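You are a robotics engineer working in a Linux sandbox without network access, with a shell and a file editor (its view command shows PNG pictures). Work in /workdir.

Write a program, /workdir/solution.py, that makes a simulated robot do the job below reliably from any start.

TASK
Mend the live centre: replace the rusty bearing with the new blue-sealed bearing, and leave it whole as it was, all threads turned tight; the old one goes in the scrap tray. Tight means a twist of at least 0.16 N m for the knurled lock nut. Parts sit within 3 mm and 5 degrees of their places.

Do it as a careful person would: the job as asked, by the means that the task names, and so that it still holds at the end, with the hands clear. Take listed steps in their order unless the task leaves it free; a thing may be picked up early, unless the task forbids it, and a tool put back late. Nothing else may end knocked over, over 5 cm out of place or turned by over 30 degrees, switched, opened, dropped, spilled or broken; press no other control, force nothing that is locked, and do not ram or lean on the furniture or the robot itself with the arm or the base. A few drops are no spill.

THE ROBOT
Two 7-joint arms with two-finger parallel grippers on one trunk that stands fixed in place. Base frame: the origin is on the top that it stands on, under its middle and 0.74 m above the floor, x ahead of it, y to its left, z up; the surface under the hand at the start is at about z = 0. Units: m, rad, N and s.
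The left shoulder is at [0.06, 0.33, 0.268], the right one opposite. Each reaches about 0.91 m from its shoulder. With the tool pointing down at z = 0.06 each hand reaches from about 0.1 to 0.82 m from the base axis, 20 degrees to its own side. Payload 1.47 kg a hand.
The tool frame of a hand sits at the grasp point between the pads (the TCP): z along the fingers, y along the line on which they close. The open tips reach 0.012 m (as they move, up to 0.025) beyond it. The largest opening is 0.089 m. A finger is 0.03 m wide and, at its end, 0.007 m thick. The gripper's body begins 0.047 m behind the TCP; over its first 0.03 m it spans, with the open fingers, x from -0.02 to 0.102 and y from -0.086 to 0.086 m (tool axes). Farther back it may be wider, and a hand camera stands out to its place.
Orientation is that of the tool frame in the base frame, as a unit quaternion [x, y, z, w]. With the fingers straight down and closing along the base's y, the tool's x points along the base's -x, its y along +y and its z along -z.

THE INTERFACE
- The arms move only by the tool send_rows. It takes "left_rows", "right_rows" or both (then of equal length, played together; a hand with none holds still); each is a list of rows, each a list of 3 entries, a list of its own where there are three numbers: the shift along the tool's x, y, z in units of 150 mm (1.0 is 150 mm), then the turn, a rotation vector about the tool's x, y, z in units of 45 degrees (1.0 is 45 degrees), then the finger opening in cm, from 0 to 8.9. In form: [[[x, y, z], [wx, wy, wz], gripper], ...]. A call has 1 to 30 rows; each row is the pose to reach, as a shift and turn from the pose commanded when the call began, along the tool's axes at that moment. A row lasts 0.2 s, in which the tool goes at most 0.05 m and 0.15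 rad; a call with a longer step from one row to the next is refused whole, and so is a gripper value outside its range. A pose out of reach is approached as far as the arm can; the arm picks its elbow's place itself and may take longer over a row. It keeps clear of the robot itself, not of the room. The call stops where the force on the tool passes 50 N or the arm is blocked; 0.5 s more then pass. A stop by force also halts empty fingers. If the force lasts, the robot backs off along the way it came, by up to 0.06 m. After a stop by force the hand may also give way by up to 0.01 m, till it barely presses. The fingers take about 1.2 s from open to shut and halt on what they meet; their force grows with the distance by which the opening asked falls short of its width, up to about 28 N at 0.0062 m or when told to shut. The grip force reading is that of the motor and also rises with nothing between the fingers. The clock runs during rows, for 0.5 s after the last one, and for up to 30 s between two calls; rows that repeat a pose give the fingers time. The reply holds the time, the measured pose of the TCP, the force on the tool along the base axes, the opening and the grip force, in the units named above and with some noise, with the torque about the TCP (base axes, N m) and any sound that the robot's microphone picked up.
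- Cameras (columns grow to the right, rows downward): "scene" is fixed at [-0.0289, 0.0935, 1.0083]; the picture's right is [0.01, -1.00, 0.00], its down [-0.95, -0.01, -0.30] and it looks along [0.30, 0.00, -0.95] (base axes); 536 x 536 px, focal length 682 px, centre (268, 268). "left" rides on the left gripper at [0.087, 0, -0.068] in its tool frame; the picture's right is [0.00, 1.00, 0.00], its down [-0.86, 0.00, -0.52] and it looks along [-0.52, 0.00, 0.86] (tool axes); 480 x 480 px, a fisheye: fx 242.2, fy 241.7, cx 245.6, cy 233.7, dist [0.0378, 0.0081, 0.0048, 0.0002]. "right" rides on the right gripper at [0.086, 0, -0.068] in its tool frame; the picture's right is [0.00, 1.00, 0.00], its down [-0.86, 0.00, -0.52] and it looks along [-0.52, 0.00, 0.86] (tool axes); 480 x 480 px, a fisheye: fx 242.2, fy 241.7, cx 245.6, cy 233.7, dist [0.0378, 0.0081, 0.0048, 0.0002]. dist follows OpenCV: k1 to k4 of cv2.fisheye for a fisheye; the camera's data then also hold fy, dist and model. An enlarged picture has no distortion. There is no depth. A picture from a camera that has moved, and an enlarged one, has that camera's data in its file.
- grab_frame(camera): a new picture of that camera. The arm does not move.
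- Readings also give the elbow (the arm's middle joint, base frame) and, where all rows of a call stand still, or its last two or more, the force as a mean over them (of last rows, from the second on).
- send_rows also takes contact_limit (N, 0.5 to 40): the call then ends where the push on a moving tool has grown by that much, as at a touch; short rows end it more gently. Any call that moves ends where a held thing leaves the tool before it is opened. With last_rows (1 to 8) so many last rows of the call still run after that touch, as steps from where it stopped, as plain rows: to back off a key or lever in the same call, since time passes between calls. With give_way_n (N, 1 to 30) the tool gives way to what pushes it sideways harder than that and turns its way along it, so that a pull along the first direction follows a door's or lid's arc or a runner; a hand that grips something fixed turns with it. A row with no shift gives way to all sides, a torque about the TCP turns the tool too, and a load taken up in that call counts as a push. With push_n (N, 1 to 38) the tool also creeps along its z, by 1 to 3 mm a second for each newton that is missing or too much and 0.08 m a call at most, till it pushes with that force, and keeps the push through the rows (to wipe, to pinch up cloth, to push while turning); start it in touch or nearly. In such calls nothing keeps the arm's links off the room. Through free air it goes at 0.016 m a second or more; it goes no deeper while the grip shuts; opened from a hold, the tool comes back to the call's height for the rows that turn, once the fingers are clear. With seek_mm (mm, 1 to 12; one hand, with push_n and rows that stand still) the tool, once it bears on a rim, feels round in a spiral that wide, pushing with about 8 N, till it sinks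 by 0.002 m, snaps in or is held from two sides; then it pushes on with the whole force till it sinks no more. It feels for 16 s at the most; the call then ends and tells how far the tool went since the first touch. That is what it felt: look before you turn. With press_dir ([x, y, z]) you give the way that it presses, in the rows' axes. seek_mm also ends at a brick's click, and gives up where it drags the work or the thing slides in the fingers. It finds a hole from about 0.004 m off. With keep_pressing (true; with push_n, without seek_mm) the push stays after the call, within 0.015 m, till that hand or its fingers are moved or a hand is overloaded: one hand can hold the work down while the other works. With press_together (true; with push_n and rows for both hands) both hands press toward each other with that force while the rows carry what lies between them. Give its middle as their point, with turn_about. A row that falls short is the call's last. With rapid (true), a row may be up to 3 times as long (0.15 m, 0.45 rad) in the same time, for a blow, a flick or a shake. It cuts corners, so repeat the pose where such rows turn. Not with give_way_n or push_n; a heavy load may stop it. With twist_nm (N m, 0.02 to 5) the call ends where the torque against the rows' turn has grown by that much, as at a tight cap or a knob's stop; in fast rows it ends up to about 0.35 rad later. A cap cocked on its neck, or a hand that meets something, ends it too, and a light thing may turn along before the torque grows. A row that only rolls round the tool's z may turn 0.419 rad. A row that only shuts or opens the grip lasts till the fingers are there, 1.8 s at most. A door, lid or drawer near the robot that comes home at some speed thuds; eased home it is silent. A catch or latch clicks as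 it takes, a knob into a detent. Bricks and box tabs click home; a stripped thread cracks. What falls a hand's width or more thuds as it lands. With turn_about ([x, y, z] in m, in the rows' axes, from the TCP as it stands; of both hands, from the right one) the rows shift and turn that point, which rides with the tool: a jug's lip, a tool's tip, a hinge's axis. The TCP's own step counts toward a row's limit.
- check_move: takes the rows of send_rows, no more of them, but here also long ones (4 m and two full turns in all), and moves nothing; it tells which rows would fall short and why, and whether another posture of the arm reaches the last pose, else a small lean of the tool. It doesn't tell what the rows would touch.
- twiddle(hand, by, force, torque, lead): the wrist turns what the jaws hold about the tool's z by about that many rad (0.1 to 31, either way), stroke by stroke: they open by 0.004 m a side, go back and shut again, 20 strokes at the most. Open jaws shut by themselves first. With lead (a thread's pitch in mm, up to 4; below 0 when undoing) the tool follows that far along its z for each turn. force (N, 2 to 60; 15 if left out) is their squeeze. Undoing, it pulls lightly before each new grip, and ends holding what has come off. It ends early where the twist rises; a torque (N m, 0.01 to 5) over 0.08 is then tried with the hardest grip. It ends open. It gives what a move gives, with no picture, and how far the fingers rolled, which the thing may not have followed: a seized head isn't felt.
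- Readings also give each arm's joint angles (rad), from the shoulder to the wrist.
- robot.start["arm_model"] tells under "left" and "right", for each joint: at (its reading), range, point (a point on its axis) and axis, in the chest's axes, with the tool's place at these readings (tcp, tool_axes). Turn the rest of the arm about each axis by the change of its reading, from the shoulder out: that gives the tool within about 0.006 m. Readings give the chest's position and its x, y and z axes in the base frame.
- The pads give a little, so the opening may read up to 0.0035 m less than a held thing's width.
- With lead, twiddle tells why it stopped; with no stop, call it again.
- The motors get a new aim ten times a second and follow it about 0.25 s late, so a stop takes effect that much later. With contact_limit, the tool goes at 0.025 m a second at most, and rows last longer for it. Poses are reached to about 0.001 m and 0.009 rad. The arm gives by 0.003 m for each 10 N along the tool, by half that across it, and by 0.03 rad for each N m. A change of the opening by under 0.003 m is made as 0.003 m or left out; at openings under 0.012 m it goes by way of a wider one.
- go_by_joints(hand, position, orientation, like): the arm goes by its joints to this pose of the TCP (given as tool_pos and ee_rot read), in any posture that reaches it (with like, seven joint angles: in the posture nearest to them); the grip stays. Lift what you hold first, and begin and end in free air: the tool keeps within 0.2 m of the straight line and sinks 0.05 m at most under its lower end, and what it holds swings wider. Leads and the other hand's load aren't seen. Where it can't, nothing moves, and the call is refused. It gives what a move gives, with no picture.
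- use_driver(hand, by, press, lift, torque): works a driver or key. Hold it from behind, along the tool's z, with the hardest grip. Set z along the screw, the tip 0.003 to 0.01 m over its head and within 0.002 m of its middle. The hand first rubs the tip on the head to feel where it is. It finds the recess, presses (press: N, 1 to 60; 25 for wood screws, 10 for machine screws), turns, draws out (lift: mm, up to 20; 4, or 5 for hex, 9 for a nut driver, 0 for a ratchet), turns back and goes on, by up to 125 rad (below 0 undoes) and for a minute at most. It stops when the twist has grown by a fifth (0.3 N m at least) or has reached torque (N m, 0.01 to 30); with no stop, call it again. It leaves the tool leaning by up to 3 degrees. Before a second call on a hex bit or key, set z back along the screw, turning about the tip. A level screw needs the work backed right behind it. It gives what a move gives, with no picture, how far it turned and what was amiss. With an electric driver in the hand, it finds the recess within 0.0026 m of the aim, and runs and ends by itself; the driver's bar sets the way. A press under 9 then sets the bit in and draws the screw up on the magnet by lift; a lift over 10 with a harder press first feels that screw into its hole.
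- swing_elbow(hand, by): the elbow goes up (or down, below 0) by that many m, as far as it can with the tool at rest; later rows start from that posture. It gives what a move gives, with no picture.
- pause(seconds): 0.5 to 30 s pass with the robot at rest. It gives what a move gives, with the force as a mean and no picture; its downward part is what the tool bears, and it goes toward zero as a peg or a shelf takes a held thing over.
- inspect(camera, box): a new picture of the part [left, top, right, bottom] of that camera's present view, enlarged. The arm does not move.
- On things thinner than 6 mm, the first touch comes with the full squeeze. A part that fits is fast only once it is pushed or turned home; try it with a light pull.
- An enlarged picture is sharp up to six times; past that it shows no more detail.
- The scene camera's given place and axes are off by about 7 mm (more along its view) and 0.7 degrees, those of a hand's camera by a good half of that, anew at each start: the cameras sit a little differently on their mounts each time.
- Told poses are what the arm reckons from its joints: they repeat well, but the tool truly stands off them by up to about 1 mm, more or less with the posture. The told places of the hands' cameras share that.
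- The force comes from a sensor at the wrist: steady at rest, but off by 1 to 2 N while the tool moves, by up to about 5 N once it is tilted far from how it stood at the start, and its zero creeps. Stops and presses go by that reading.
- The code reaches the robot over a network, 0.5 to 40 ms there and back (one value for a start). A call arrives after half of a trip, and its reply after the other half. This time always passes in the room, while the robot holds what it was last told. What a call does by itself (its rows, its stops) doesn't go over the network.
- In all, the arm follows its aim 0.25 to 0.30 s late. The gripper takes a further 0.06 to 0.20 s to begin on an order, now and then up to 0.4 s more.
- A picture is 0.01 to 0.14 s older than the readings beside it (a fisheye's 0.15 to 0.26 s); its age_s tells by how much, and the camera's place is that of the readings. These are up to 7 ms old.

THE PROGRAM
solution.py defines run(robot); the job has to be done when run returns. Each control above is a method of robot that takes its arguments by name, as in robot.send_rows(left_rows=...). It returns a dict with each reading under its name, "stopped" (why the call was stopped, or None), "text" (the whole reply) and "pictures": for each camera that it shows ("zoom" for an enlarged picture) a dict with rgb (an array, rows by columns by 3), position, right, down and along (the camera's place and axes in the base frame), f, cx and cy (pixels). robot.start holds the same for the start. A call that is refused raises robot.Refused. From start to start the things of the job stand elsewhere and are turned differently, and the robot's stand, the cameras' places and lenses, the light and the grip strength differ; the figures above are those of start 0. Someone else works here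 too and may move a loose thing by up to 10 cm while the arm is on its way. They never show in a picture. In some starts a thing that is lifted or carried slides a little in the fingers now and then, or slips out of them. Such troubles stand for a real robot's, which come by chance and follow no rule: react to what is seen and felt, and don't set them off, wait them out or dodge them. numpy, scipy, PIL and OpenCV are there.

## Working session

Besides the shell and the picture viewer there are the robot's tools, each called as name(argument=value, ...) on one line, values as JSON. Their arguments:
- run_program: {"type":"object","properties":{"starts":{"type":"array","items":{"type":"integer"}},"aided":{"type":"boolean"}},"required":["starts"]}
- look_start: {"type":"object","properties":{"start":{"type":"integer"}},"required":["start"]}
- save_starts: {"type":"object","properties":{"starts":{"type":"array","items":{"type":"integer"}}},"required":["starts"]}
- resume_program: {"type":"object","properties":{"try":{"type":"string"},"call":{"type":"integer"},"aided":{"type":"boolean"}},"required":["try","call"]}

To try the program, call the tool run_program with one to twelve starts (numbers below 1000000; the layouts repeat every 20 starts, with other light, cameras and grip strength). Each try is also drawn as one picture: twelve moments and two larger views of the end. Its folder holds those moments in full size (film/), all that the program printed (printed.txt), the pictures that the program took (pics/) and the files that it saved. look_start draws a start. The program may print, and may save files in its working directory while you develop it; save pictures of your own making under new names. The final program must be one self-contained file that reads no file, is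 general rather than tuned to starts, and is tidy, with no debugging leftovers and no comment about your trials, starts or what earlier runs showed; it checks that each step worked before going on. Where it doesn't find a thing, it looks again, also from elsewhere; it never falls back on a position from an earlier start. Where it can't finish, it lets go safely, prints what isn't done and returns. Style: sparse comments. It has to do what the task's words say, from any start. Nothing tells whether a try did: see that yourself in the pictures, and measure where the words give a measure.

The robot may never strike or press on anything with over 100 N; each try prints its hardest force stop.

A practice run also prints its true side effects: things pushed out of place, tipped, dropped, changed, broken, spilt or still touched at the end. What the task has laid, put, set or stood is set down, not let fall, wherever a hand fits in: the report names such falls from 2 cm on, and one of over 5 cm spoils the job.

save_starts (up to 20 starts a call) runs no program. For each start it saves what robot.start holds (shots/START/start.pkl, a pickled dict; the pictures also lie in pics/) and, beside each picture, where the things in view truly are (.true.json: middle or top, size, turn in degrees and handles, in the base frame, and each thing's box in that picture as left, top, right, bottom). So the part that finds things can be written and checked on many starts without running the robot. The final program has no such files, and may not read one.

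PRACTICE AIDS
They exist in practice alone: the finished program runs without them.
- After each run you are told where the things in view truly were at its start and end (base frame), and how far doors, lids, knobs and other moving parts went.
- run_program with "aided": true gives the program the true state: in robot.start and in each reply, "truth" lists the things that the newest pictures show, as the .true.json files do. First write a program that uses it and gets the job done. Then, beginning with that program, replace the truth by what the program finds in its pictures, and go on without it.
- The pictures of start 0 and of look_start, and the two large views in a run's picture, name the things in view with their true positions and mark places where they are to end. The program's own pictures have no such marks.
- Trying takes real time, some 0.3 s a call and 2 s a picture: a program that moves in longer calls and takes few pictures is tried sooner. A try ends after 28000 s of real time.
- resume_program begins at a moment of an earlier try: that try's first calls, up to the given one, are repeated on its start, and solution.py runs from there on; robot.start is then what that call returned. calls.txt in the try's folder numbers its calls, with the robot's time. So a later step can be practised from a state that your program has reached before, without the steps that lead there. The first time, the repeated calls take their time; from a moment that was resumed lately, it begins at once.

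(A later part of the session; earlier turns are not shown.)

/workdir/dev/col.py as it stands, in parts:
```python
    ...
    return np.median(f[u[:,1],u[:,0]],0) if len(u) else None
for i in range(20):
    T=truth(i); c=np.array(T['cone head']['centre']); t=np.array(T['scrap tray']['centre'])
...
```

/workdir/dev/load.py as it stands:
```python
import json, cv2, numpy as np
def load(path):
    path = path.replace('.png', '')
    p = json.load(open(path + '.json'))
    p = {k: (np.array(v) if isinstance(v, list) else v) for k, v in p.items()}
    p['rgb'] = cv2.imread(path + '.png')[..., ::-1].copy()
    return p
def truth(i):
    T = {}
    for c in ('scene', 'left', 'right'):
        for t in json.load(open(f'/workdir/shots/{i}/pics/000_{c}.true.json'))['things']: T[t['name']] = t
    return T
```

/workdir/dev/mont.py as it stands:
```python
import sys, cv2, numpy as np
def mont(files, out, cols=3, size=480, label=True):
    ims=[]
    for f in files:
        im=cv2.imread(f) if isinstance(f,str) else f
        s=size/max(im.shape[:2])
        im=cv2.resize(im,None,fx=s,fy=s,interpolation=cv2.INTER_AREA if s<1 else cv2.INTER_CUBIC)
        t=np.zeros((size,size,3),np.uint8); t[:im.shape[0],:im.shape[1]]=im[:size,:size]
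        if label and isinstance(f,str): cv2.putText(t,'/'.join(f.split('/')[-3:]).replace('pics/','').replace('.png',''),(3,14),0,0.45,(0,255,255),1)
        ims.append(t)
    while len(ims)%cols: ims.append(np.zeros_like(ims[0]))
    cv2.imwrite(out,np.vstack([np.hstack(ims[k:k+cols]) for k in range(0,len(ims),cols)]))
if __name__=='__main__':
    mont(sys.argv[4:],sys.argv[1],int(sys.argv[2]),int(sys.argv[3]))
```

```bash
cd /workdir; sed -i 's/^for i in range(20):/for i in range(0):/' dev/col.py; python3 dev/col.py; R=runs/004_start3/pics; python3 dev/mont.py pics/m1.png 4 400 $R/096_zoom.png $R/103_zoom.png $R/107_zoom.png $R/112_zoom.png $R/116_zoom.png $R/123_zoom.png $R/128_zoom.png $R/132_zoom.png $R/136_zoom.png $R/14737_zoom.png $R/14741_zoom.png $R/14760_zoom.png; ls runs/005_start12/pics runs/005_start7/pics | grep png | tr '\n' ' '
```

```text
nut top [-0.13 -0.21  5.02] [array([ 0.07,  0.03, -0.76], dtype=float32), array([ 0.24,  0.14, -1.13], dtype=float32), array([ 0.24,  0.16, -1.  ], dtype=float32)]
nut side [-0.13 -0.21  5.02] [array([ 0.02,  0.03, -1.03], dtype=float32), array([ 0.  ,  0.02, -1.04], dtype=float32)]
red [-0.13 -0.21  5.04] [array([ 1.17,  0.04, -0.63], dtype=float32), array([ 0.83,  0.05, -0.55], dtype=float32), array([ 0.35,  0.09, -0.16], dtype=float32)]
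red held [-0.13 -0.22  4.92] [array([0.22, 0.17, 0.47], dtype=float32), array([0.19, 0.19, 0.58], dtype=float32)]
steel [-0.13 -0.21  5.04] [array([ 0.25,  0.09, -0.06], dtype=float32), array([ 0.24,  0.1 , -0.01], dtype=float32)]
gold top [-0.13 -0.21  5.07] [array([ 0.3 , -0.02, -0.86], dtype=float32), array([ 0.24, -0.87, -0.4 ], dtype=float32), array([ 0.28, -0.71, -0.62], dtype=float32)]
gold side [-0.13 -0.21  5.07] [array([ 0.23, -0.73, -0.36], dtype=float32), array([ 0.2 , -0.44, -0.39], dtype=float32)]
gold [-0.13 -0.2   5.12] [array([ 0.44, -0.79,  0.04], dtype=float32), array([ 0.45, -0.85, -0.07], dtype=float32)]
gold side [-0.13 -0.2   5.12] [array([ 0.22, -0.78, -0.57], dtype=float32), array([ 0.2 , -0.68, -0.52], dtype=float32)]
rust [-0.13 -0.21  4.98] [array([ 0.54, -0.03, -0.42], dtype=float32), array([ 0.53, -0.03, -0.33], dtype=float32)]
rust seal [-0.13 -0.21  4.98] [array([ 0.36,  0.07, -0.57], dtype=float32), array([ 0.36,  0.08, -0.53], dtype=float32)]
plate [-0.13 -0.21  4.98] [array([-0.04,  0.44, -0.12], dtype=float32), array([ 0.  ,  0.42, -0.48], dtype=float32)]
blue seal [-0.13 -0.22  4.94] [array([-0.3 ,  0.68, -0.08], dtype=float32), array([-0.3 ,  0.67, -0.07], dtype=float32)]
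finger [-0.13 -0.22  4.94] [array([ 0.22,  0.11, -1.25], dtype=float32), array([ 0.22,  0.07, -0.73], dtype=float32)]
pad [-0.13 -0.22  4.94] [array([ 0.01,  0.02, -0.02], dtype=float32), array([ 0.02,  0.  , -0.02], dtype=float32)]
000_left.png 000_right.png 000_scene.png 004_right.png 005_zoom.png 007_right.png 008_zoom.png 011_right.png 012_zoom.png 015_right.png 016_zoom.png 021_right.png 022_zoom.png 029_right.png 030_zoom.png 034_right.png 035_zoom.png 054_right.png 060_right.png 061_zoom.png 000_left.png 000_right.png 000_scene.png 004_left.png 005_zoom.png 007_left.png 008_zoom.png 010_left.png 011_zoom.png 013_left.png 014_zoom.png 019_left.png 020_zoom.png 027_left.png 028_zoom.png 032_left.png 033_zoom.png 052_left.png 056_left.png 057_zoom.png 
```

View /workdir/pics/m1.png

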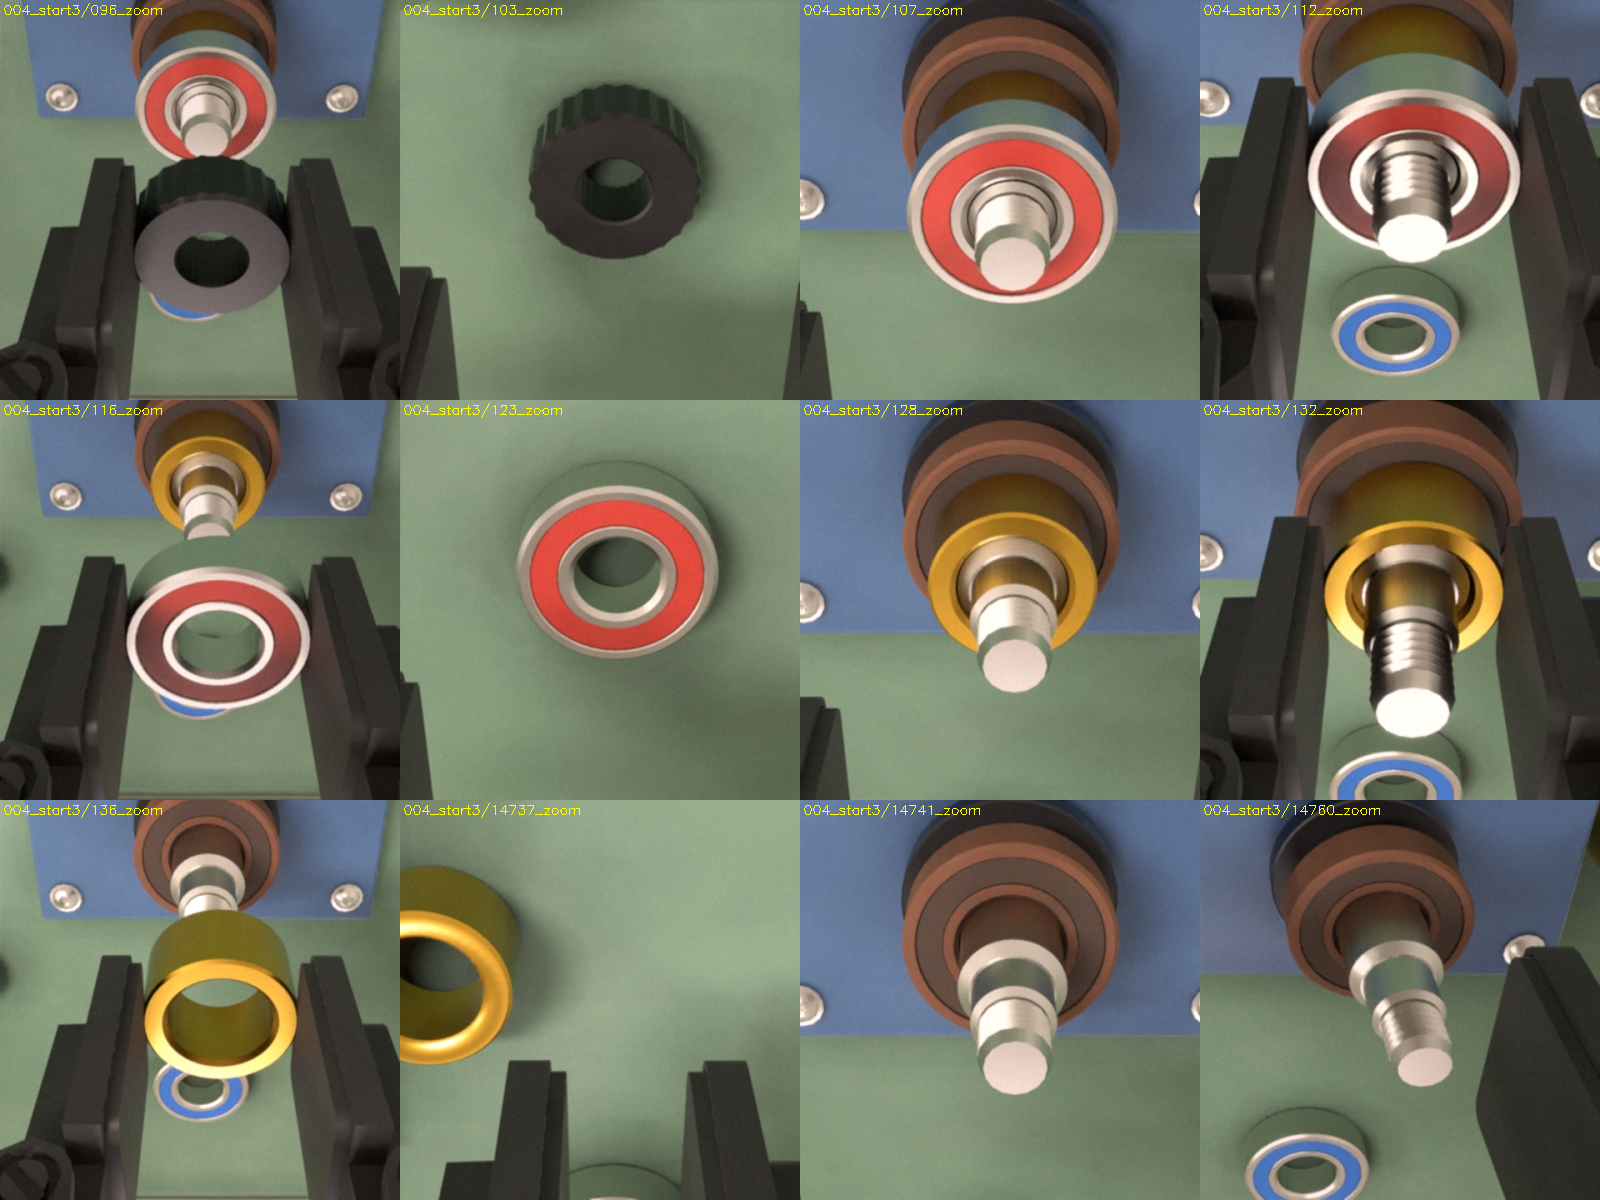

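```bash
cd /workdir; R=runs/005_start12/pics; S=runs/005_start7/pics; python3 dev/mont.py pics/m2.png 4 400 $R/004_right.png $R/005_zoom.png $R/007_right.png $R/008_zoom.png $R/012_zoom.png $R/016_zoom.png $R/022_zoom.png $R/030_zoom.png $R/035_zoom.png $R/060_right.png $S/008_zoom.png $S/020_zoom.png $S/028_zoom.png $S/032_left.png $S/033_zoom.png $S/056_left.png; python3 dev/mont.py pics/m3.png 4 400 shots/{0,1,2,5,7,8,14,18}/pics/000_left.png shots/{0,5,8,14}/pics/000_right.png shots/{0,2,8,14}/pics/000_scene.png
```

```text
(no output)
```

View /workdir/pics/m2.png

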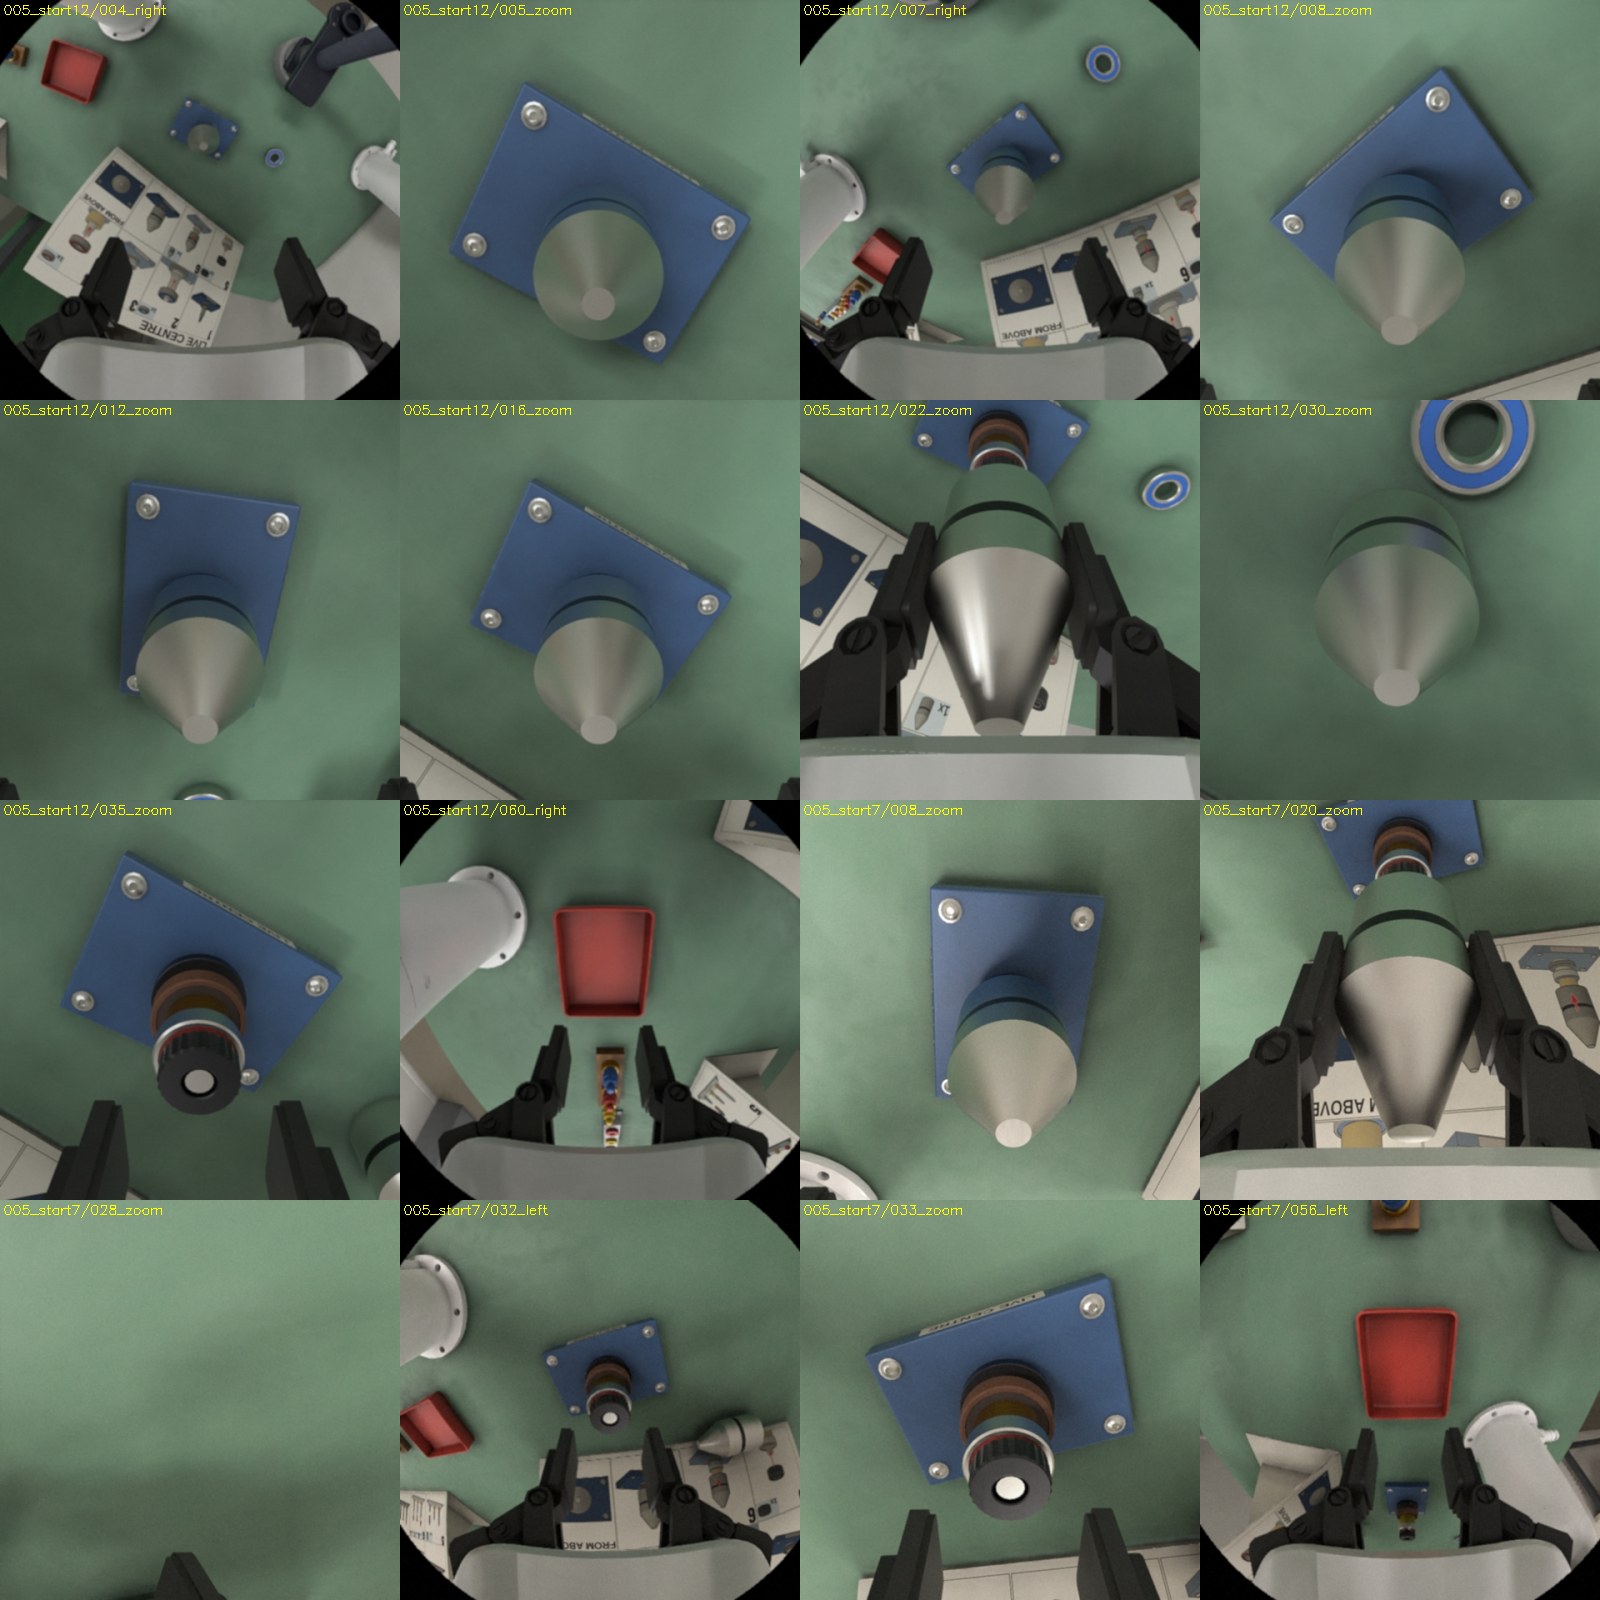

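View /workdir/pics/m3.png

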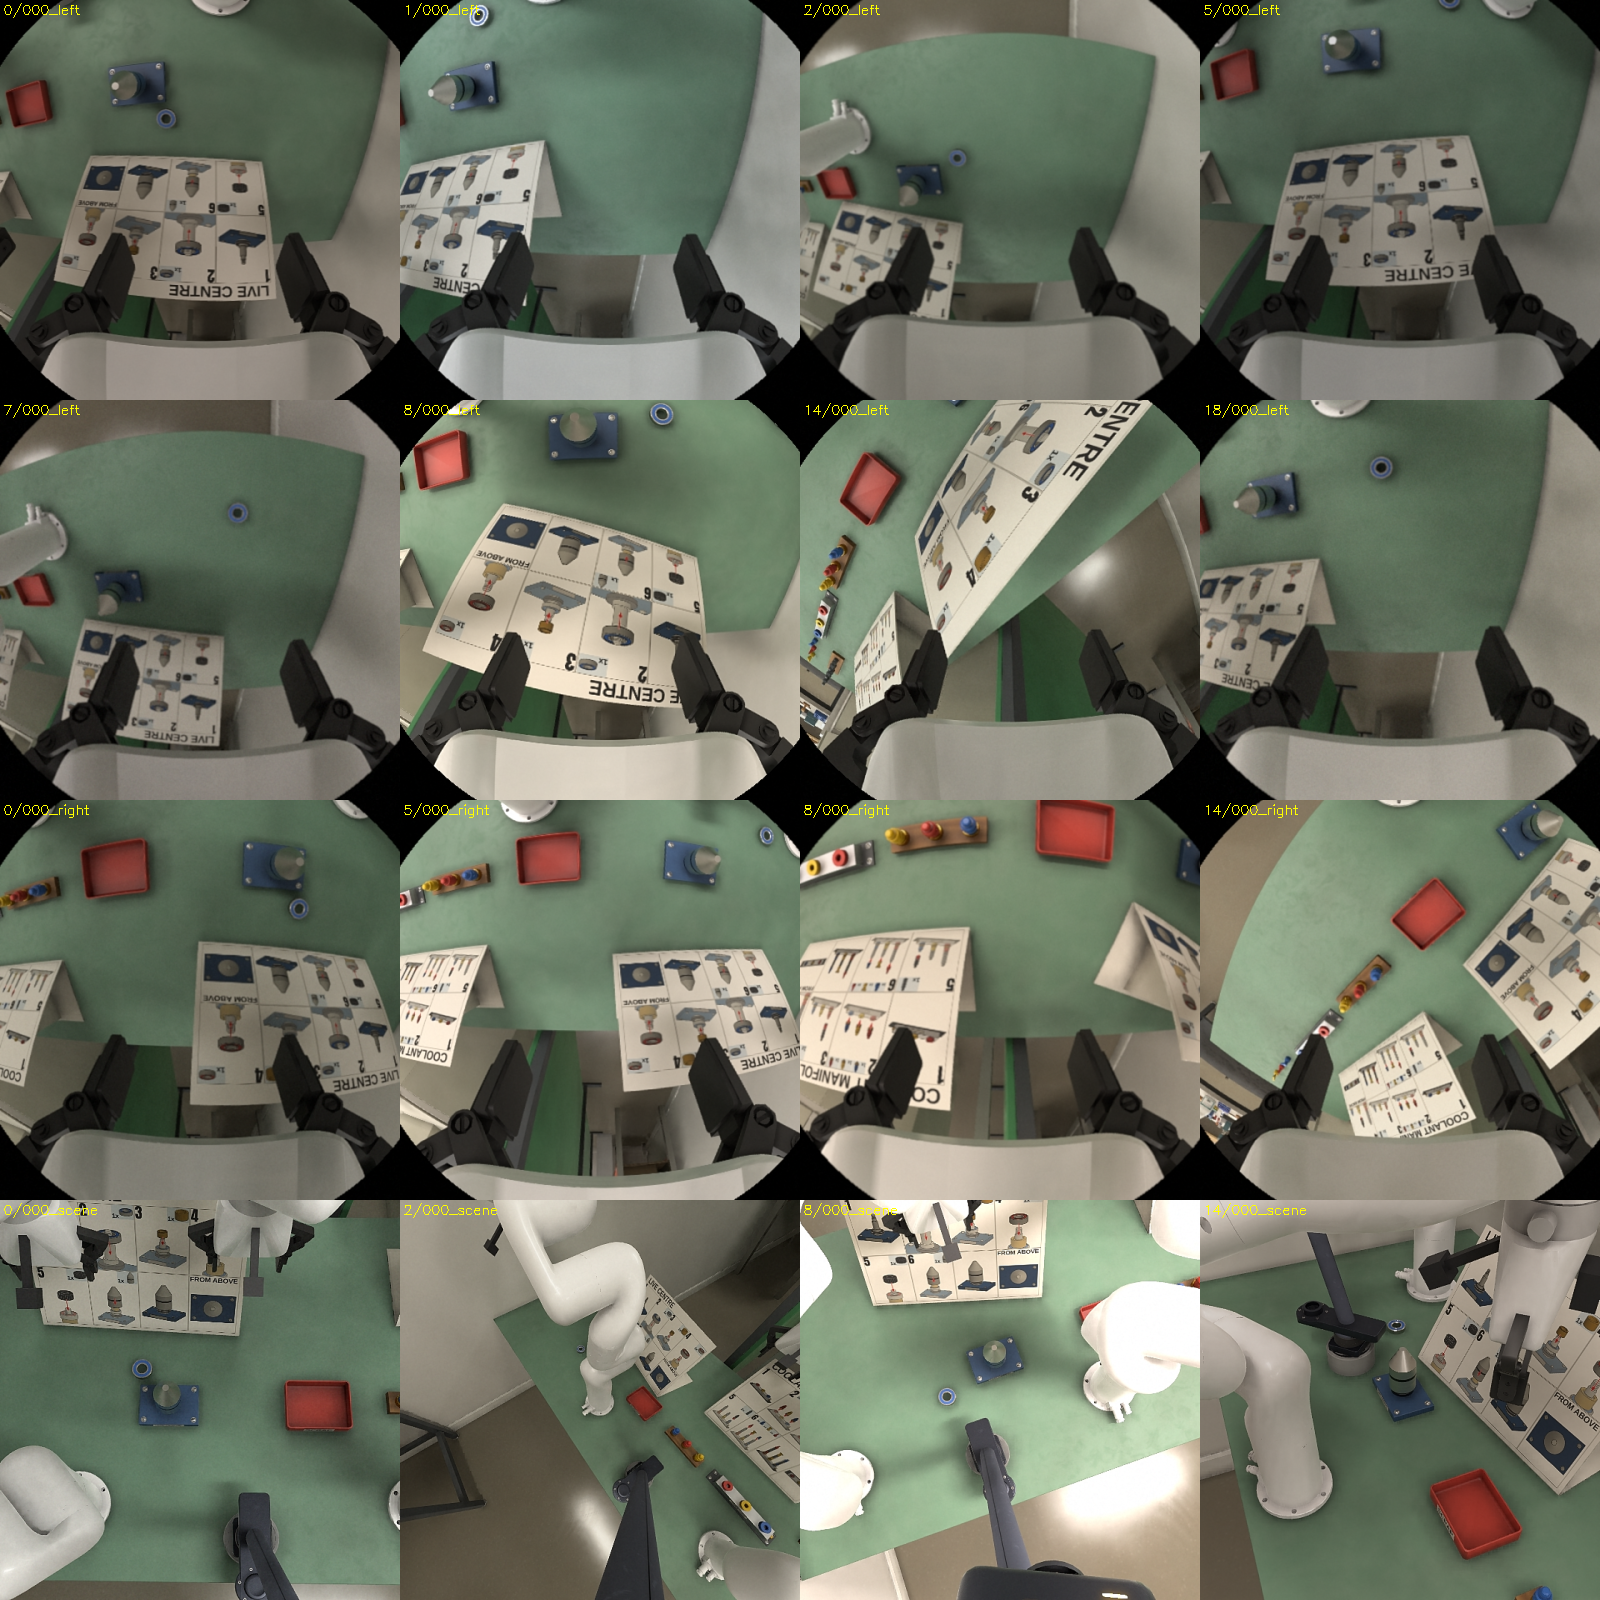

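```bash
cd /workdir; cat > dev/lay.py <<'E'
import sys; sys.path.insert(0,'dev')
from load import *; import pickle
np.set_printoptions(precision=3, suppress=True, linewidth=200)
for i in range(20):
    T=truth(i); s=pickle.load(open(f'shots/{i}/start.pkl','rb'))
    g=lambda n: np.array(T[n]['centre'][:2]) if n in T else None
    print(i,'plate',g('cone head'),T['cone head']['yaw'],'tray',g('scrap tray'),'new',g('blue-sealed bearing'),'leaf',g('leaflet'),T['leaflet']['yaw'],'L',np.array(s['left_tool_pos']),'R',np.array(s['right_tool_pos']))
print(s.keys()); print(s['pictures']['left'].keys()); print(s['text'])
import json; print(json.dumps(s['arm_model'])[:1500])
E
python3 dev/lay.py
```

```text
0 plate [0.26 0.16] -90.0 tray [ 0.26 -0.14] new [0.338 0.219] leaf [0.524 0.221] -93.0 L [0.352 0.3   0.373] R [0.391 0.029 0.338]
1 plate [0.26 0.16] -90.0 tray [ 0.26 -0.14] new [0.122 0.196] leaf [0.501 0.111] -85.0 L [0.368 0.432 0.323] R [0.462 0.03  0.337]
2 plate [0.21 0.51] -90.0 tray [0.21 0.21] new [0.15  0.621] leaf [0.414 0.388] -100.0 L [0.068 0.731 0.383] R [0.463 0.015 0.321]
3 plate [0.26 0.16] -90.0 tray [ 0.26 -0.14] new [0.392 0.158] leaf [0.581 0.134] -90.0 L [0.34  0.314 0.37 ] R [0.463 0.008 0.337]
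4 plate [0.26 0.16] -90.0 tray [ 0.26 -0.14] new [0.187 0.207] leaf [0.547 0.143] -83.0 L [0.375 0.373 0.336] R [ 0.462 -0.031  0.334]
5 plate [0.21 0.01] -90.0 tray [ 0.21 -0.29] new [0.102 0.205] leaf [0.508 0.06 ] -85.0 L [0.374 0.115 0.377] R [ 0.35  -0.175  0.4  ]
6 plate [0.21 0.01] -90.0 tray [ 0.21 -0.29] new [0.3   0.215] leaf [0.532 0.034] -97.0 L [0.352 0.171 0.323] R [ 0.369 -0.131  0.36 ]
7 plate [0.21 0.51] -90.0 tray [0.21 0.21] new [0.038 0.796] leaf [ 0.489 -0.18 ] -90.0 L [0.068 0.731 0.365] R [0.318 0.04  0.392]
8 plate [ 0.21 -0.09] -90.0 tray [ 0.21 -0.39] new [0.163 0.048] leaf [ 0.489 -0.78 ] -90.0 L [ 0.387 -0.056  0.33 ] R [ 0.396 -0.512  0.309]
9 plate [0.21 0.51] -90.0 tray [0.21 0.21] new [0.028 0.704] leaf [ 0.489 -0.18 ] -90.0 L [0.341 0.432 0.347] R [0.319 0.036 0.376]
10 plate [0.21 0.51] -90.0 tray [0.21 0.21] new [0.169 0.684] leaf [ 0.489 -0.18 ] -90.0 L [0.069 0.73  0.358] R [0.314 0.063 0.4  ]
11 plate [0.26 0.16] -90.0 tray [ 0.26 -0.14] new [0.302 0.372] leaf [0.513 0.044] -80.0 L [0.42  0.506 0.345] R [0.317 0.044 0.387]
12 plate [ 0.21 -0.09] -90.0 tray [ 0.21 -0.39] new [0.186 0.07 ] leaf [ 0.489 -0.78 ] -90.0 L [ 0.319 -0.023  0.406] R [ 0.371 -0.501  0.361]
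13 plate [0.26 0.16] -90.0 tray [ 0.26 -0.14] new [0.335 0.047] leaf [0.554 0.171] -99.0 L [0.375 0.271 0.363] R [ 0.462 -0.02   0.32 ]
14 plate [ 0.141 -0.057] -45.0 tray [ 0.354 -0.269] new [0.044 0.141] leaf [0.355 0.022] -35.0 L [0.462 0.028 0.34 ] R [ 0.38  -0.32   0.379]
15 plate [0.21 0.51] -90.0 tray [0.21 0.21] new [0.075 0.729] leaf [ 0.489 -0.18 ] -90.0 L [0.068 0.73  0.392] R [0.388 0.053 0.349]
16 plate [0.26 0.16] -90.0 tray [ 0.26 -0.14] new [0.347 0.297] leaf [0.521 0.123] -84.0 L [0.42  0.399 0.376] R [ 0.462 -0.008  0.348]
17 plate [0.21 0.51] -90.0 tray None new [0.049 0.665] leaf [ 0.489 -0.18 ] -90.0 L [0.068 0.73  0.334] R [0.392 0.003 0.394]
18 plate [0.26 0.16] -90.0 tray [ 0.26 -0.14] new [0.23  0.402] leaf [0.516 0.045] -89.0 L [0.341 0.444 0.349] R [0.319 0.028 0.405]
19 plate [0.21 0.51] -90.0 tray [0.21 0.21] new [0.201 0.749] leaf [ 0.489 -0.18 ] -90.0 L [0.069 0.73  0.399] R [0.319 0.026 0.401]
dict_keys(['stopped', 'text', 'clock', 'left_tool_pos', 'left_ee_rot', 'left_wrist_force', 'left_ft_torque', 'left_grip_width', 'left_grasp_force', 'left_joint angles', 'left_elbow', 'right_tool_pos', 'right_ee_rot', 'right_wrist_force', 'right_ft_torque', 'right_grip_width', 'right_grasp_force', 'right_joint angles', 'right_elbow', 'chest position', 'chest axes', 'head pan, tilt', 'pictures', 'arm_model'])
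dict_keys(['position', 'right', 'down', 'along', 'f', 'cx', 'cy', 'fy', 'dist', 'model', 'age_s', 'rgb'])
clock: 0.0
left_tool_pos: [0.0689, 0.7301, 0.3988]
left_ee_rot: [-0.001, 1.0, 0.0, 0.001]
left_wrist_force: [0.0, 0.0, 0.0]
left_ft_torque: [0.0, 0.0, 0.0]
left_grip_width: 0.0888
left_grasp_force: 0.1
left_joint angles: [-1.518, -0.236, -0.026, 1.798, -0.005, 1.58, 1.599]
left_elbow: [0.058, 0.313, 0.5651]
right_tool_pos: [0.3191, 0.0262, 0.4013]
right_ee_rot: [0.001, 1.0, 0.0, 0.001]
right_wrist_force: [0.0, 0.0, 0.0]
right_ft_torque: [0.0, 0.0, 0.0]
right_grip_width: 0.0888
right_grasp_force: 0.0
right_joint angles: [0.82, -0.099, 0.112, 1.653, 0.01, 1.588, -2.208]
right_elbow: [0.0709, -0.3089, 0.5649]
chest position: [0.0001, -0.0001, 0.268]
chest axes: [[1.0, -0.0002, 0.0], [0.0002, 1.0, 0.0], [0.0, 0.0, 1.0]]
head pan, tilt: [0.855, 1.018]
{"left": {"at": [-1.51826, -0.23614, -0.02618, 1.79804, -0.00489, 1.57952, 1.59959], "range": [[-3.05433, 3.05433], [-2.02458, 2.05949], [-3.05433, 3.05433], [-0.05236, 3.15905], [-3.05433, 3.05433], [-1.65806, 3.10669], [-3.05433, 3.05433]], "point": [[0.06, 0.33, 0.0], [0.06, 0.33, 0.0], [0.0564, 0.2616, 0.2849], [0.0577, 0.3126, 0.2972], [0.0665, 0.6543, 0.3777], [0.0665, 0.6543, 0.3777], [0.0687, 0.7303, 0.2807]], "axis": [[0.0, 0.0, -1.0], [-0.9986, 0.0526, 0.0], [0.0123, 0.2336, -0.9723], [-0.9996, 0.0272, -0.0061], [-0.0271, -0.9996, -0.0087], [-0.9996, 0.0271, -0.0013], [-0.0013, 0.0, 1.0]], "slides": [false, false, false, false, false, false, false], "tcp": [0.0689, 0.7303, 0.1309], "tool_axes": [[-1.0, -0.0016, -0.0013], [-0.0016, 1.0, 0.0], [0.0013, 0.0, -1.0]]}, "right": {"at": [0.82118, -0.09966, 0.11188, 1.65248, 0.0103, 1.58755, -2.20819], "range": [[-3.05433, 3.05433], [-2.02458, 2.05949], [-3.05433, 3.05433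], [-0.05236, 3.15905], [-3.05433, 3.05433], [-1.65806, 3.10669], [-3.05433, 3.05433]], "point": [[0.06, -0.33, 0.0], [0.06, -0.33, 0.0], [0.0401, -0.3513, 0.2916], [0.0712, -0.3093, 0.2968], [0.2737, -0.0348, 0.3802], [0.2737, -0.0348, 0.3802], [0.3191, 0.0262, 0.2832]], "axis": [[0.0, 0.0, 1.0], [-0.7319, 0.6814, 0.0], [-0.0678, -0.0728, 0.995], [-0.8031, 0.5958, -0.0111], [0.5956, 0.8031, 0.0173], [-0.8032, 0.5957, -0.0008], [0.0009, -0.0001, -1.0]], "slides": [false, false, false, false, false, false, false], "tcp": [0.3192, 0.0262, 0.1334], "tool_axes"
```

```bash
cd /workdir; cat runs/005_start12/pics/008_zoom.json; echo; cat runs/005_start12/pics/007_right.json; echo; head -40 runs/005_start12/calls.txt | cut -c1-200; cat runs/005_start12/printed.txt | cut -c1-260 | head -70; ls runs/005_start12
```

```text
{"position": [0.144, -0.0338, 0.238], "right": [0.6472, 0.7623, -0.0036], "down": [0.6539, -0.5527, 0.5167], "along": [0.3919, -0.3367, -0.8561], "f": 520.2, "cx": 240.1, "cy": 335.8, "age_s": 0.237}
{"position": [0.144, -0.0338, 0.238], "right": [0.6473, 0.7622, -0.0036], "down": [0.6539, -0.5527, 0.5167], "along": [0.3919, -0.3367, -0.8561], "f": 242.2, "cx": 245.6, "cy": 233.7, "fy": 241.7, "dist": [0.0378, 0.0081, 0.0048, 0.0002], "model": "fisheye", "age_s": 0.227}
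1 2.1 s go_by_joints
2 8.6 s go_by_joints
3 8.6 s grab_frame
4 8.6 s inspect
5 10.8 s go_by_joints
6 10.8 s grab_frame
7 10.8 s inspect
8 15.9 s go_by_joints
9 15.9 s grab_frame
10 15.9 s inspect
11 22.3 s go_by_joints
12 22.3 s grab_frame
13 22.3 s inspect
14 26.4 s send_rows
15 28.5 s send_rows
16 30.7 s send_rows
17 30.7 s grab_frame
18 30.7 s inspect
19 32.1 s go_by_joints
20 33.2 s send_rows
21 35.4 s send_rows
22 37.0 s send_rows
23 38.1 s send_rows
24 38.1 s grab_frame
25 38.1 s inspect
26 39.5 s go_by_joints
27 40.9 s send_rows
28 40.9 s grab_frame
29 40.9 s inspect
30 41.7 s send_rows
31 43.1 s send_rows
32 44.6 s send_rows
33 46.2 s send_rows
34 48.4 s send_rows
35 52.0 s send_rows
36 54.8 s send_rows
37 58.1 s send_rows
38 61.3 s send_rows
39 64.7 s send_rows
40 67.4 s send_rows
  like [ 0.92 -0.54 -0.52  1.63 -0.28  1.98 -2.79] cost 0.33 low 0.406 dev 0.039
   | the left forearm leant on something, up to 115 N | head pan, tilt: [-0.386, 1.166] | hardest press of base, trunk or arm so far: 88 N | stops so far: 1 | stopped (left hand): the arm was blocked (forearm on something outside); the commanded pose is now th
joints real 0.9 t=2.1 [0.3785, 0.1866, 0.4826] err [  18.5 -143.4  -17.4] [ 1.15 -2.41 -0.92] q [ 0.86 -0.35 -0.29  1.63 -0.14  1.82 -2.61] F [0.1 0.1 0.3] T [-0.02  0.02 -0.01] w 0.0889 0.0 stopped (left hand): the arm was blocked (forearm on something outsid
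  like [ 0.95 -0.67  0.04  2.3   0.03  1.51 -2.66] cost 0.41 low 0.34 dev 0.089
   | head pan, tilt: [-0.386, 1.166] | hardest press of base, trunk or arm so far: 88 N | stops so far: 1
joints real 2.4 t=8.6 [0.2099, -0.0903, 0.3401] err [-0.1 -0.3  0.1] [ 0.03 -0.11 -0.16] q [ 0.97 -0.67  0.03  2.3   0.02  1.51 -2.65] F [-0.1 -0.1  0. ] T [ 0.02 -0.02  0.  ] w 0.0889 0.0 None
  like [ 0.99 -0.6   0.02  2.75  0.01  0.99 -1.44] cost 0.11 low 0.17 dev 0.012
   | head pan, tilt: [-0.386, 1.166] | hardest press of base, trunk or arm so far: 88 N | stops so far: 1
joints real 0.9 t=10.8 [0.2095, -0.0902, 0.1702] err [-0.5 -0.2  0.2] [-0.14  0.29 -0.24] q [ 0.99 -0.6   0.02  2.75  0.02  1.   -1.44] F [-0.1  0.1  0. ] T [-0.02 -0.02  0.  ] w 0.0889 0.1 None
  like [ 0.99 -0.6   0.02  2.75  0.01  0.99  2.44] cost 0.20 low 0.17 dev 0.0
   | head pan, tilt: [-0.386, 1.166] | hardest press of base, trunk or arm so far: 88 N | stops so far: 1
joints real 1.9 t=15.9 [0.2098, -0.0902, 0.1702] err [-0.2 -0.2  0.2] [ 0.09 -0.08 -0.02] q [ 0.94 -0.6   0.07  2.75  0.05  0.99  2.41] F [-0.1  0.1  0.1] T [-0.01 -0.02  0.  ] w 0.0889 0.0 None
  like [ 0.95 -0.6   0.06  2.75  0.04  0.99 -2.66] cost 0.26 low 0.17 dev 0.0
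   | head pan, tilt: [-0.386, 1.166] | hardest press of base, trunk or arm so far: 88 N | stops so far: 1
joints real 2.4 t=22.3 [0.2094, -0.0903, 0.1702] err [-0.6 -0.3  0.2] [ 0.08  0.14 -0.05] q [ 0.97 -0.6   0.04  2.75  0.03  0.99 -2.65] F [-0.2  0.   0.1] T [ 0.   -0.03 -0.01] w 0.0889 0.1 None
at cone t=26.4 [0.21, -0.0905, 0.0826] err [ 0.  -0.5 -0.4] [-0.03  0.11 -0.16] q [ 0.98 -0.38  0.04  2.88  0.03  0.63 -2.65] F [-0.2 -0.1  0.1] T [ 0.02 -0.03  0.  ] w 0.0889 0.0 None
shut t=28.5 [0.21, -0.0903, 0.0826] err [ 0.  -0.3 -0.4] [ 0.08  0.14 -0.16] q [ 0.98 -0.38  0.04  2.88  0.03  0.63 -2.65] F [-0.2  0.1  0.5] T [ 0.02 -0.02  0.  ] w 0.0515 27.8 None
lifted t=30.7 [0.2095, -0.0905, 0.1606] err [-0.5 -0.5  0.6] [ 0.08  0.14 -0.16] q [ 0.98 -0.59  0.03  2.77  0.02  0.96 -2.65] F [-0.2  0.  -6. ] T [ 0.   -0.03  0.  ] w 0.0515 28.0 None
  like [ 1.53 -0.02 -0.38  2.27 -0.01  0.89 -2.49] cost 0.11 low 0.16 dev 0.011
   | head pan, tilt: [-0.386, 1.166] | hardest press of base, trunk or arm so far: 88 N | stops so far: 1
joints real 1.0 t=32.1 [0.2402, 0.0704, 0.1595] err [ 0.2  0.4 -0.5] [-0.17  0.19 -0.16] q [ 1.42 -0.01 -0.27  2.26 -0.    0.89 -2.49] F [-0.1  0.1 -6.2] T [-0.01 -0.03  0.  ] w 0.0515 27.9 None
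   | right joints allow a turn about the tool's z of: [6.283, -0.524] | head pan, tilt: [-0.386, 1.166] | hardest press of base, trunk or arm so far: 88 N | stops so far: 1 | stopped in row 8 (right hand): the force on the tool changed by as much as was asked;
set t=35.4 [0.2401, 0.0695, 0.0506] err [0. 0. 0.] [0. 0. 0.] q [ 1.45  0.22 -0.3   2.36  0.12  0.58 -2.58] F [-0.1 -0.1 -5.9] T [ 0.02 -0.01  0.  ] w 0.0515 27.7 stopped in row 8 (right hand): the force on the tool changed by as much as was asked; the command
  like [ 1.03 -0.54 -0.02  2.81 -0.01  0.88 -2.62] cost 0.10 low 0.139 dev 0.01
   | head pan, tilt: [-0.386, 1.166] | hardest press of base, trunk or arm so far: 88 N | stops so far: 1
joints real 0.6 t=39.5 [0.2101, -0.0906, 0.1401] err [ 0.1 -0.6  0.1] [ 0.22  0.06 -0.16] q [ 1.04 -0.55 -0.04  2.81 -0.02  0.88 -2.61] F [-0.1  0.2 -0.2] T [-0.02 -0.02  0.  ] w 0.0889 0.1 None
at nut t=41.7 [0.2094, -0.0904, 0.1042] err [-0.6 -0.4  0.2] [-0.03  0.11 -0.27] q [ 1.05 -0.45 -0.04  2.86 -0.02  0.73 -2.61] F [-0.3  0.   0.1] T [ 0.01 -0.04  0.  ] w 0.0418 0.1 None
shut t=43.1 [0.2094, -0.0904, 0.1043] err [-0.6 -0.4  0.3] [ 0.08  0.14 -0.16] q [ 1.05 -0.45 -0.04  2.86 -0.02  0.73 -2.61] F [-0.1  0.5  0.3] T [ 0.03 -0.02  0.02] w 0.0299 27.9 None
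twist t=44.6 [0.2097, -0.0903, 0.1043] err [-0.3 -0.3  0.3] [ 0.08  0.14 -0.55] q [ 1.06 -0.45 -0.06  2.86 -0.04  0.73 -2.69] F [-0.3  0.3  0.2] T [-0.02 -0.02 -0.21] w 0.0299 27.9 None
twist t=46.2 [0.2098, -0.0904, 0.1043] err [-0.2 -0.4  0.3] [-0.12  0.2  -0.35] q [ 1.33 -0.47 -0.35  2.85 -0.23  0.75 -3.06] F [ 0.3 -0.8  0. ] T [ 0.03 -0.04 -0.14] w 0.0288 28.1 None
 back t=48.4 [0.2099, -0.09, 0.1034] err [-0.1  0.  -0.6] [ 0.08  0.21 -0.35] q [ 0.99 -0.44  0.02  2.86  0.02  0.73 -1.39] F [-0.1  0.   0. ] T [ 0.   -0.02  0.01] w 0.0425 0.1 None
 turn t=52.0 [0.2098, -0.0903, 0.1049] err [-0.2 -0.3 -2.1] [-0.06 -0.25  0.12] q [ 2.2  -1.14 -1.2   2.76 -1.08  1.3  -3.06] F [-0.3  0.9 -5.8] T [ 0.   -0.19  0.04] w 0.0299 27.8 None
     T knurled lock nut [0.21, -0.09, 0.085] 72.0 0 [0.078, 0.091]
 back t=54.8 [0.21, -0.0896, 0.1069] err [ 0.   0.4 -0.1] [-0.19 -0.17 -0.46] q [ 1.9  -0.71 -0.95  2.81 -0.73  0.94 -0.82] F [-0.2 -0.1  0. ] T [ 0.03 -0.03 -0.01] w 0.0421 0.1 None
 turn t=58.1 [0.2101, -0.0901, 0.1051] err [ 0.1 -0.1 -2.6] [ 0.01 -0.16  0.28] q [ 2.2  -1.14 -1.2   2.76 -1.07  1.3  -3.06] F [ 0.7  3.4 -7.7] T [ 0.09 -0.06 -0.04] w 0.0295 27.8 None
     T knurled lock nut [0.21, -0.09, 0.085] -145.0 0 [0.079, 0.092]
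 back t=61.3 [0.21, -0.0896, 0.1079] err [0.  0.4 0.2] [-0.04 -0.11 -0.1 ] q [ 1.9  -0.72 -0.95  2.81 -0.72  0.94 -0.83] F [0.1 0.1 0.2] T [-0.01  0.02  0.  ] w 0.0421 0.0 None
 turn t=64.7 [0.21, -0.09, 0.1061] err [ 0.   0.  -2.3] [ 0.01 -0.16  0.03] q [ 2.2  -1.14 -1.2   2.76 -1.07  1.3  -3.06] F [ 0.4  1.4 -6.2] T [ 0.06 -0.03  0.  ] w 0.0292 28.0 None
     T knurled lock nut [0.21, -0.09, 0.086] -2.0 0 [0.08, 0.093]
 back t=67.4 [0.21, -0.0899, 0.1079] err [ 0.   0.1 -0.5] [-0.15 -0.06 -0.1 ] q [ 1.9  -0.71 -0.95  2.81 -0.72  0.94 -0.83] F [0.1 0.1 0.2] T [-0.01  0.01 -0.01] w 0.0425 0.1 None
 turn t=70.8 [0.21, -0.0899, 0.1065] err [ 0.   0.1 -2.6] [0.16 0.01 0.12] q [ 2.2  -1.14 -1.2   2.76 -1.07  1.31 -3.06] F [ 1.   3.2 -8.4] T [ 0.05 -0.01 -0.04] w 0.0292 28.6 None
     T knurled lock nut [0.21, -0.09, 0.087] 142.0 0 [0.08, 0.093]
     T knurled lock nut [0.21, -0.09, 0.087] 142.0 0 [0.08, 0.093]
  like [ 1.12 -0.67 -0.08  2.3  -0.05  1.51 -2.57] cost 0.22 low 0.17 dev 0.063
   | head pan, tilt: [-0.386, 1.166] | hardest press of base, trunk or arm so far: 88 N | stops so far: 1
joints real 0.9 t=75.3 [0.2099, -0.0899, 0.3401] err [-0.1  0.1  0.1] [-0.11 -0.03 -0.16] q [ 1.13 -0.67 -0.08  2.3  -0.05  1.51 -2.57] F [-0.2  0.1 -0.2] T [ 0.   -0.03  0.  ] w 0.0418 0.0 None
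  like [ 0.49 -0.68 -0.41  2.25  2.89 -1.53  1.75] cost 1.46 low 0.335 dev 0.384
   | head pan, tilt: [-0.386, 1.166] | hardest press of base, trunk or arm so far: 88 N | stops so far: 1
joints real 2.3 t=81.1 [0.21, -0.3901, 0.3397] err [ 0.  -0.1 -0.3] [ 0.   -0.16  0.12] q [ 0.43 -0.66 -0.39  2.25  2.9  -1.52  1.7 ] F [ 0.1  0.1 -0.3] T [0.01 0.01 0.  ] w 0.0418 0.0 None
  like [ 0.44 -0.58 -0.54  2.7   2.79 -0.98  1.75] cost 0.33 low 0.16 dev 0.014
   | head pan, tilt: [-0.386, 1.166] | hardest press of base, trunk or arm so far: 88 N | stops so far: 1
joints real 0.8 t=82.5 [0.2103, -0.3898, 0.1597] err [ 0.3  0.2 -0.3] [-0.32 -0.   -0.21] q [ 0.44 -0.58 -0.53  2.71  2.79 -0.97  1.75] F [-0.2  0.   0.2] T [ 0.01 -0.03  0.01] w 0.0418 0.0 None
every row is in reach dict_keys(['stopped', 'text', 'every row is in reach', 'truth', 'pictures'])
tray t=84.0 [0.2098, -0.3898, 0.0403] err [-0.2  0.2  0.3] [0.24 0.08 0.28] q [ 0.57 -0.16 -0.83  2.82  2.87 -0.45  1.56] F [-0.1  0.2 -0.1] T [-0.02 -0.02  0.01] w 0.0418 0.0 None
calls.txt
film
film.png
pics
printed.txt
solution.py
```

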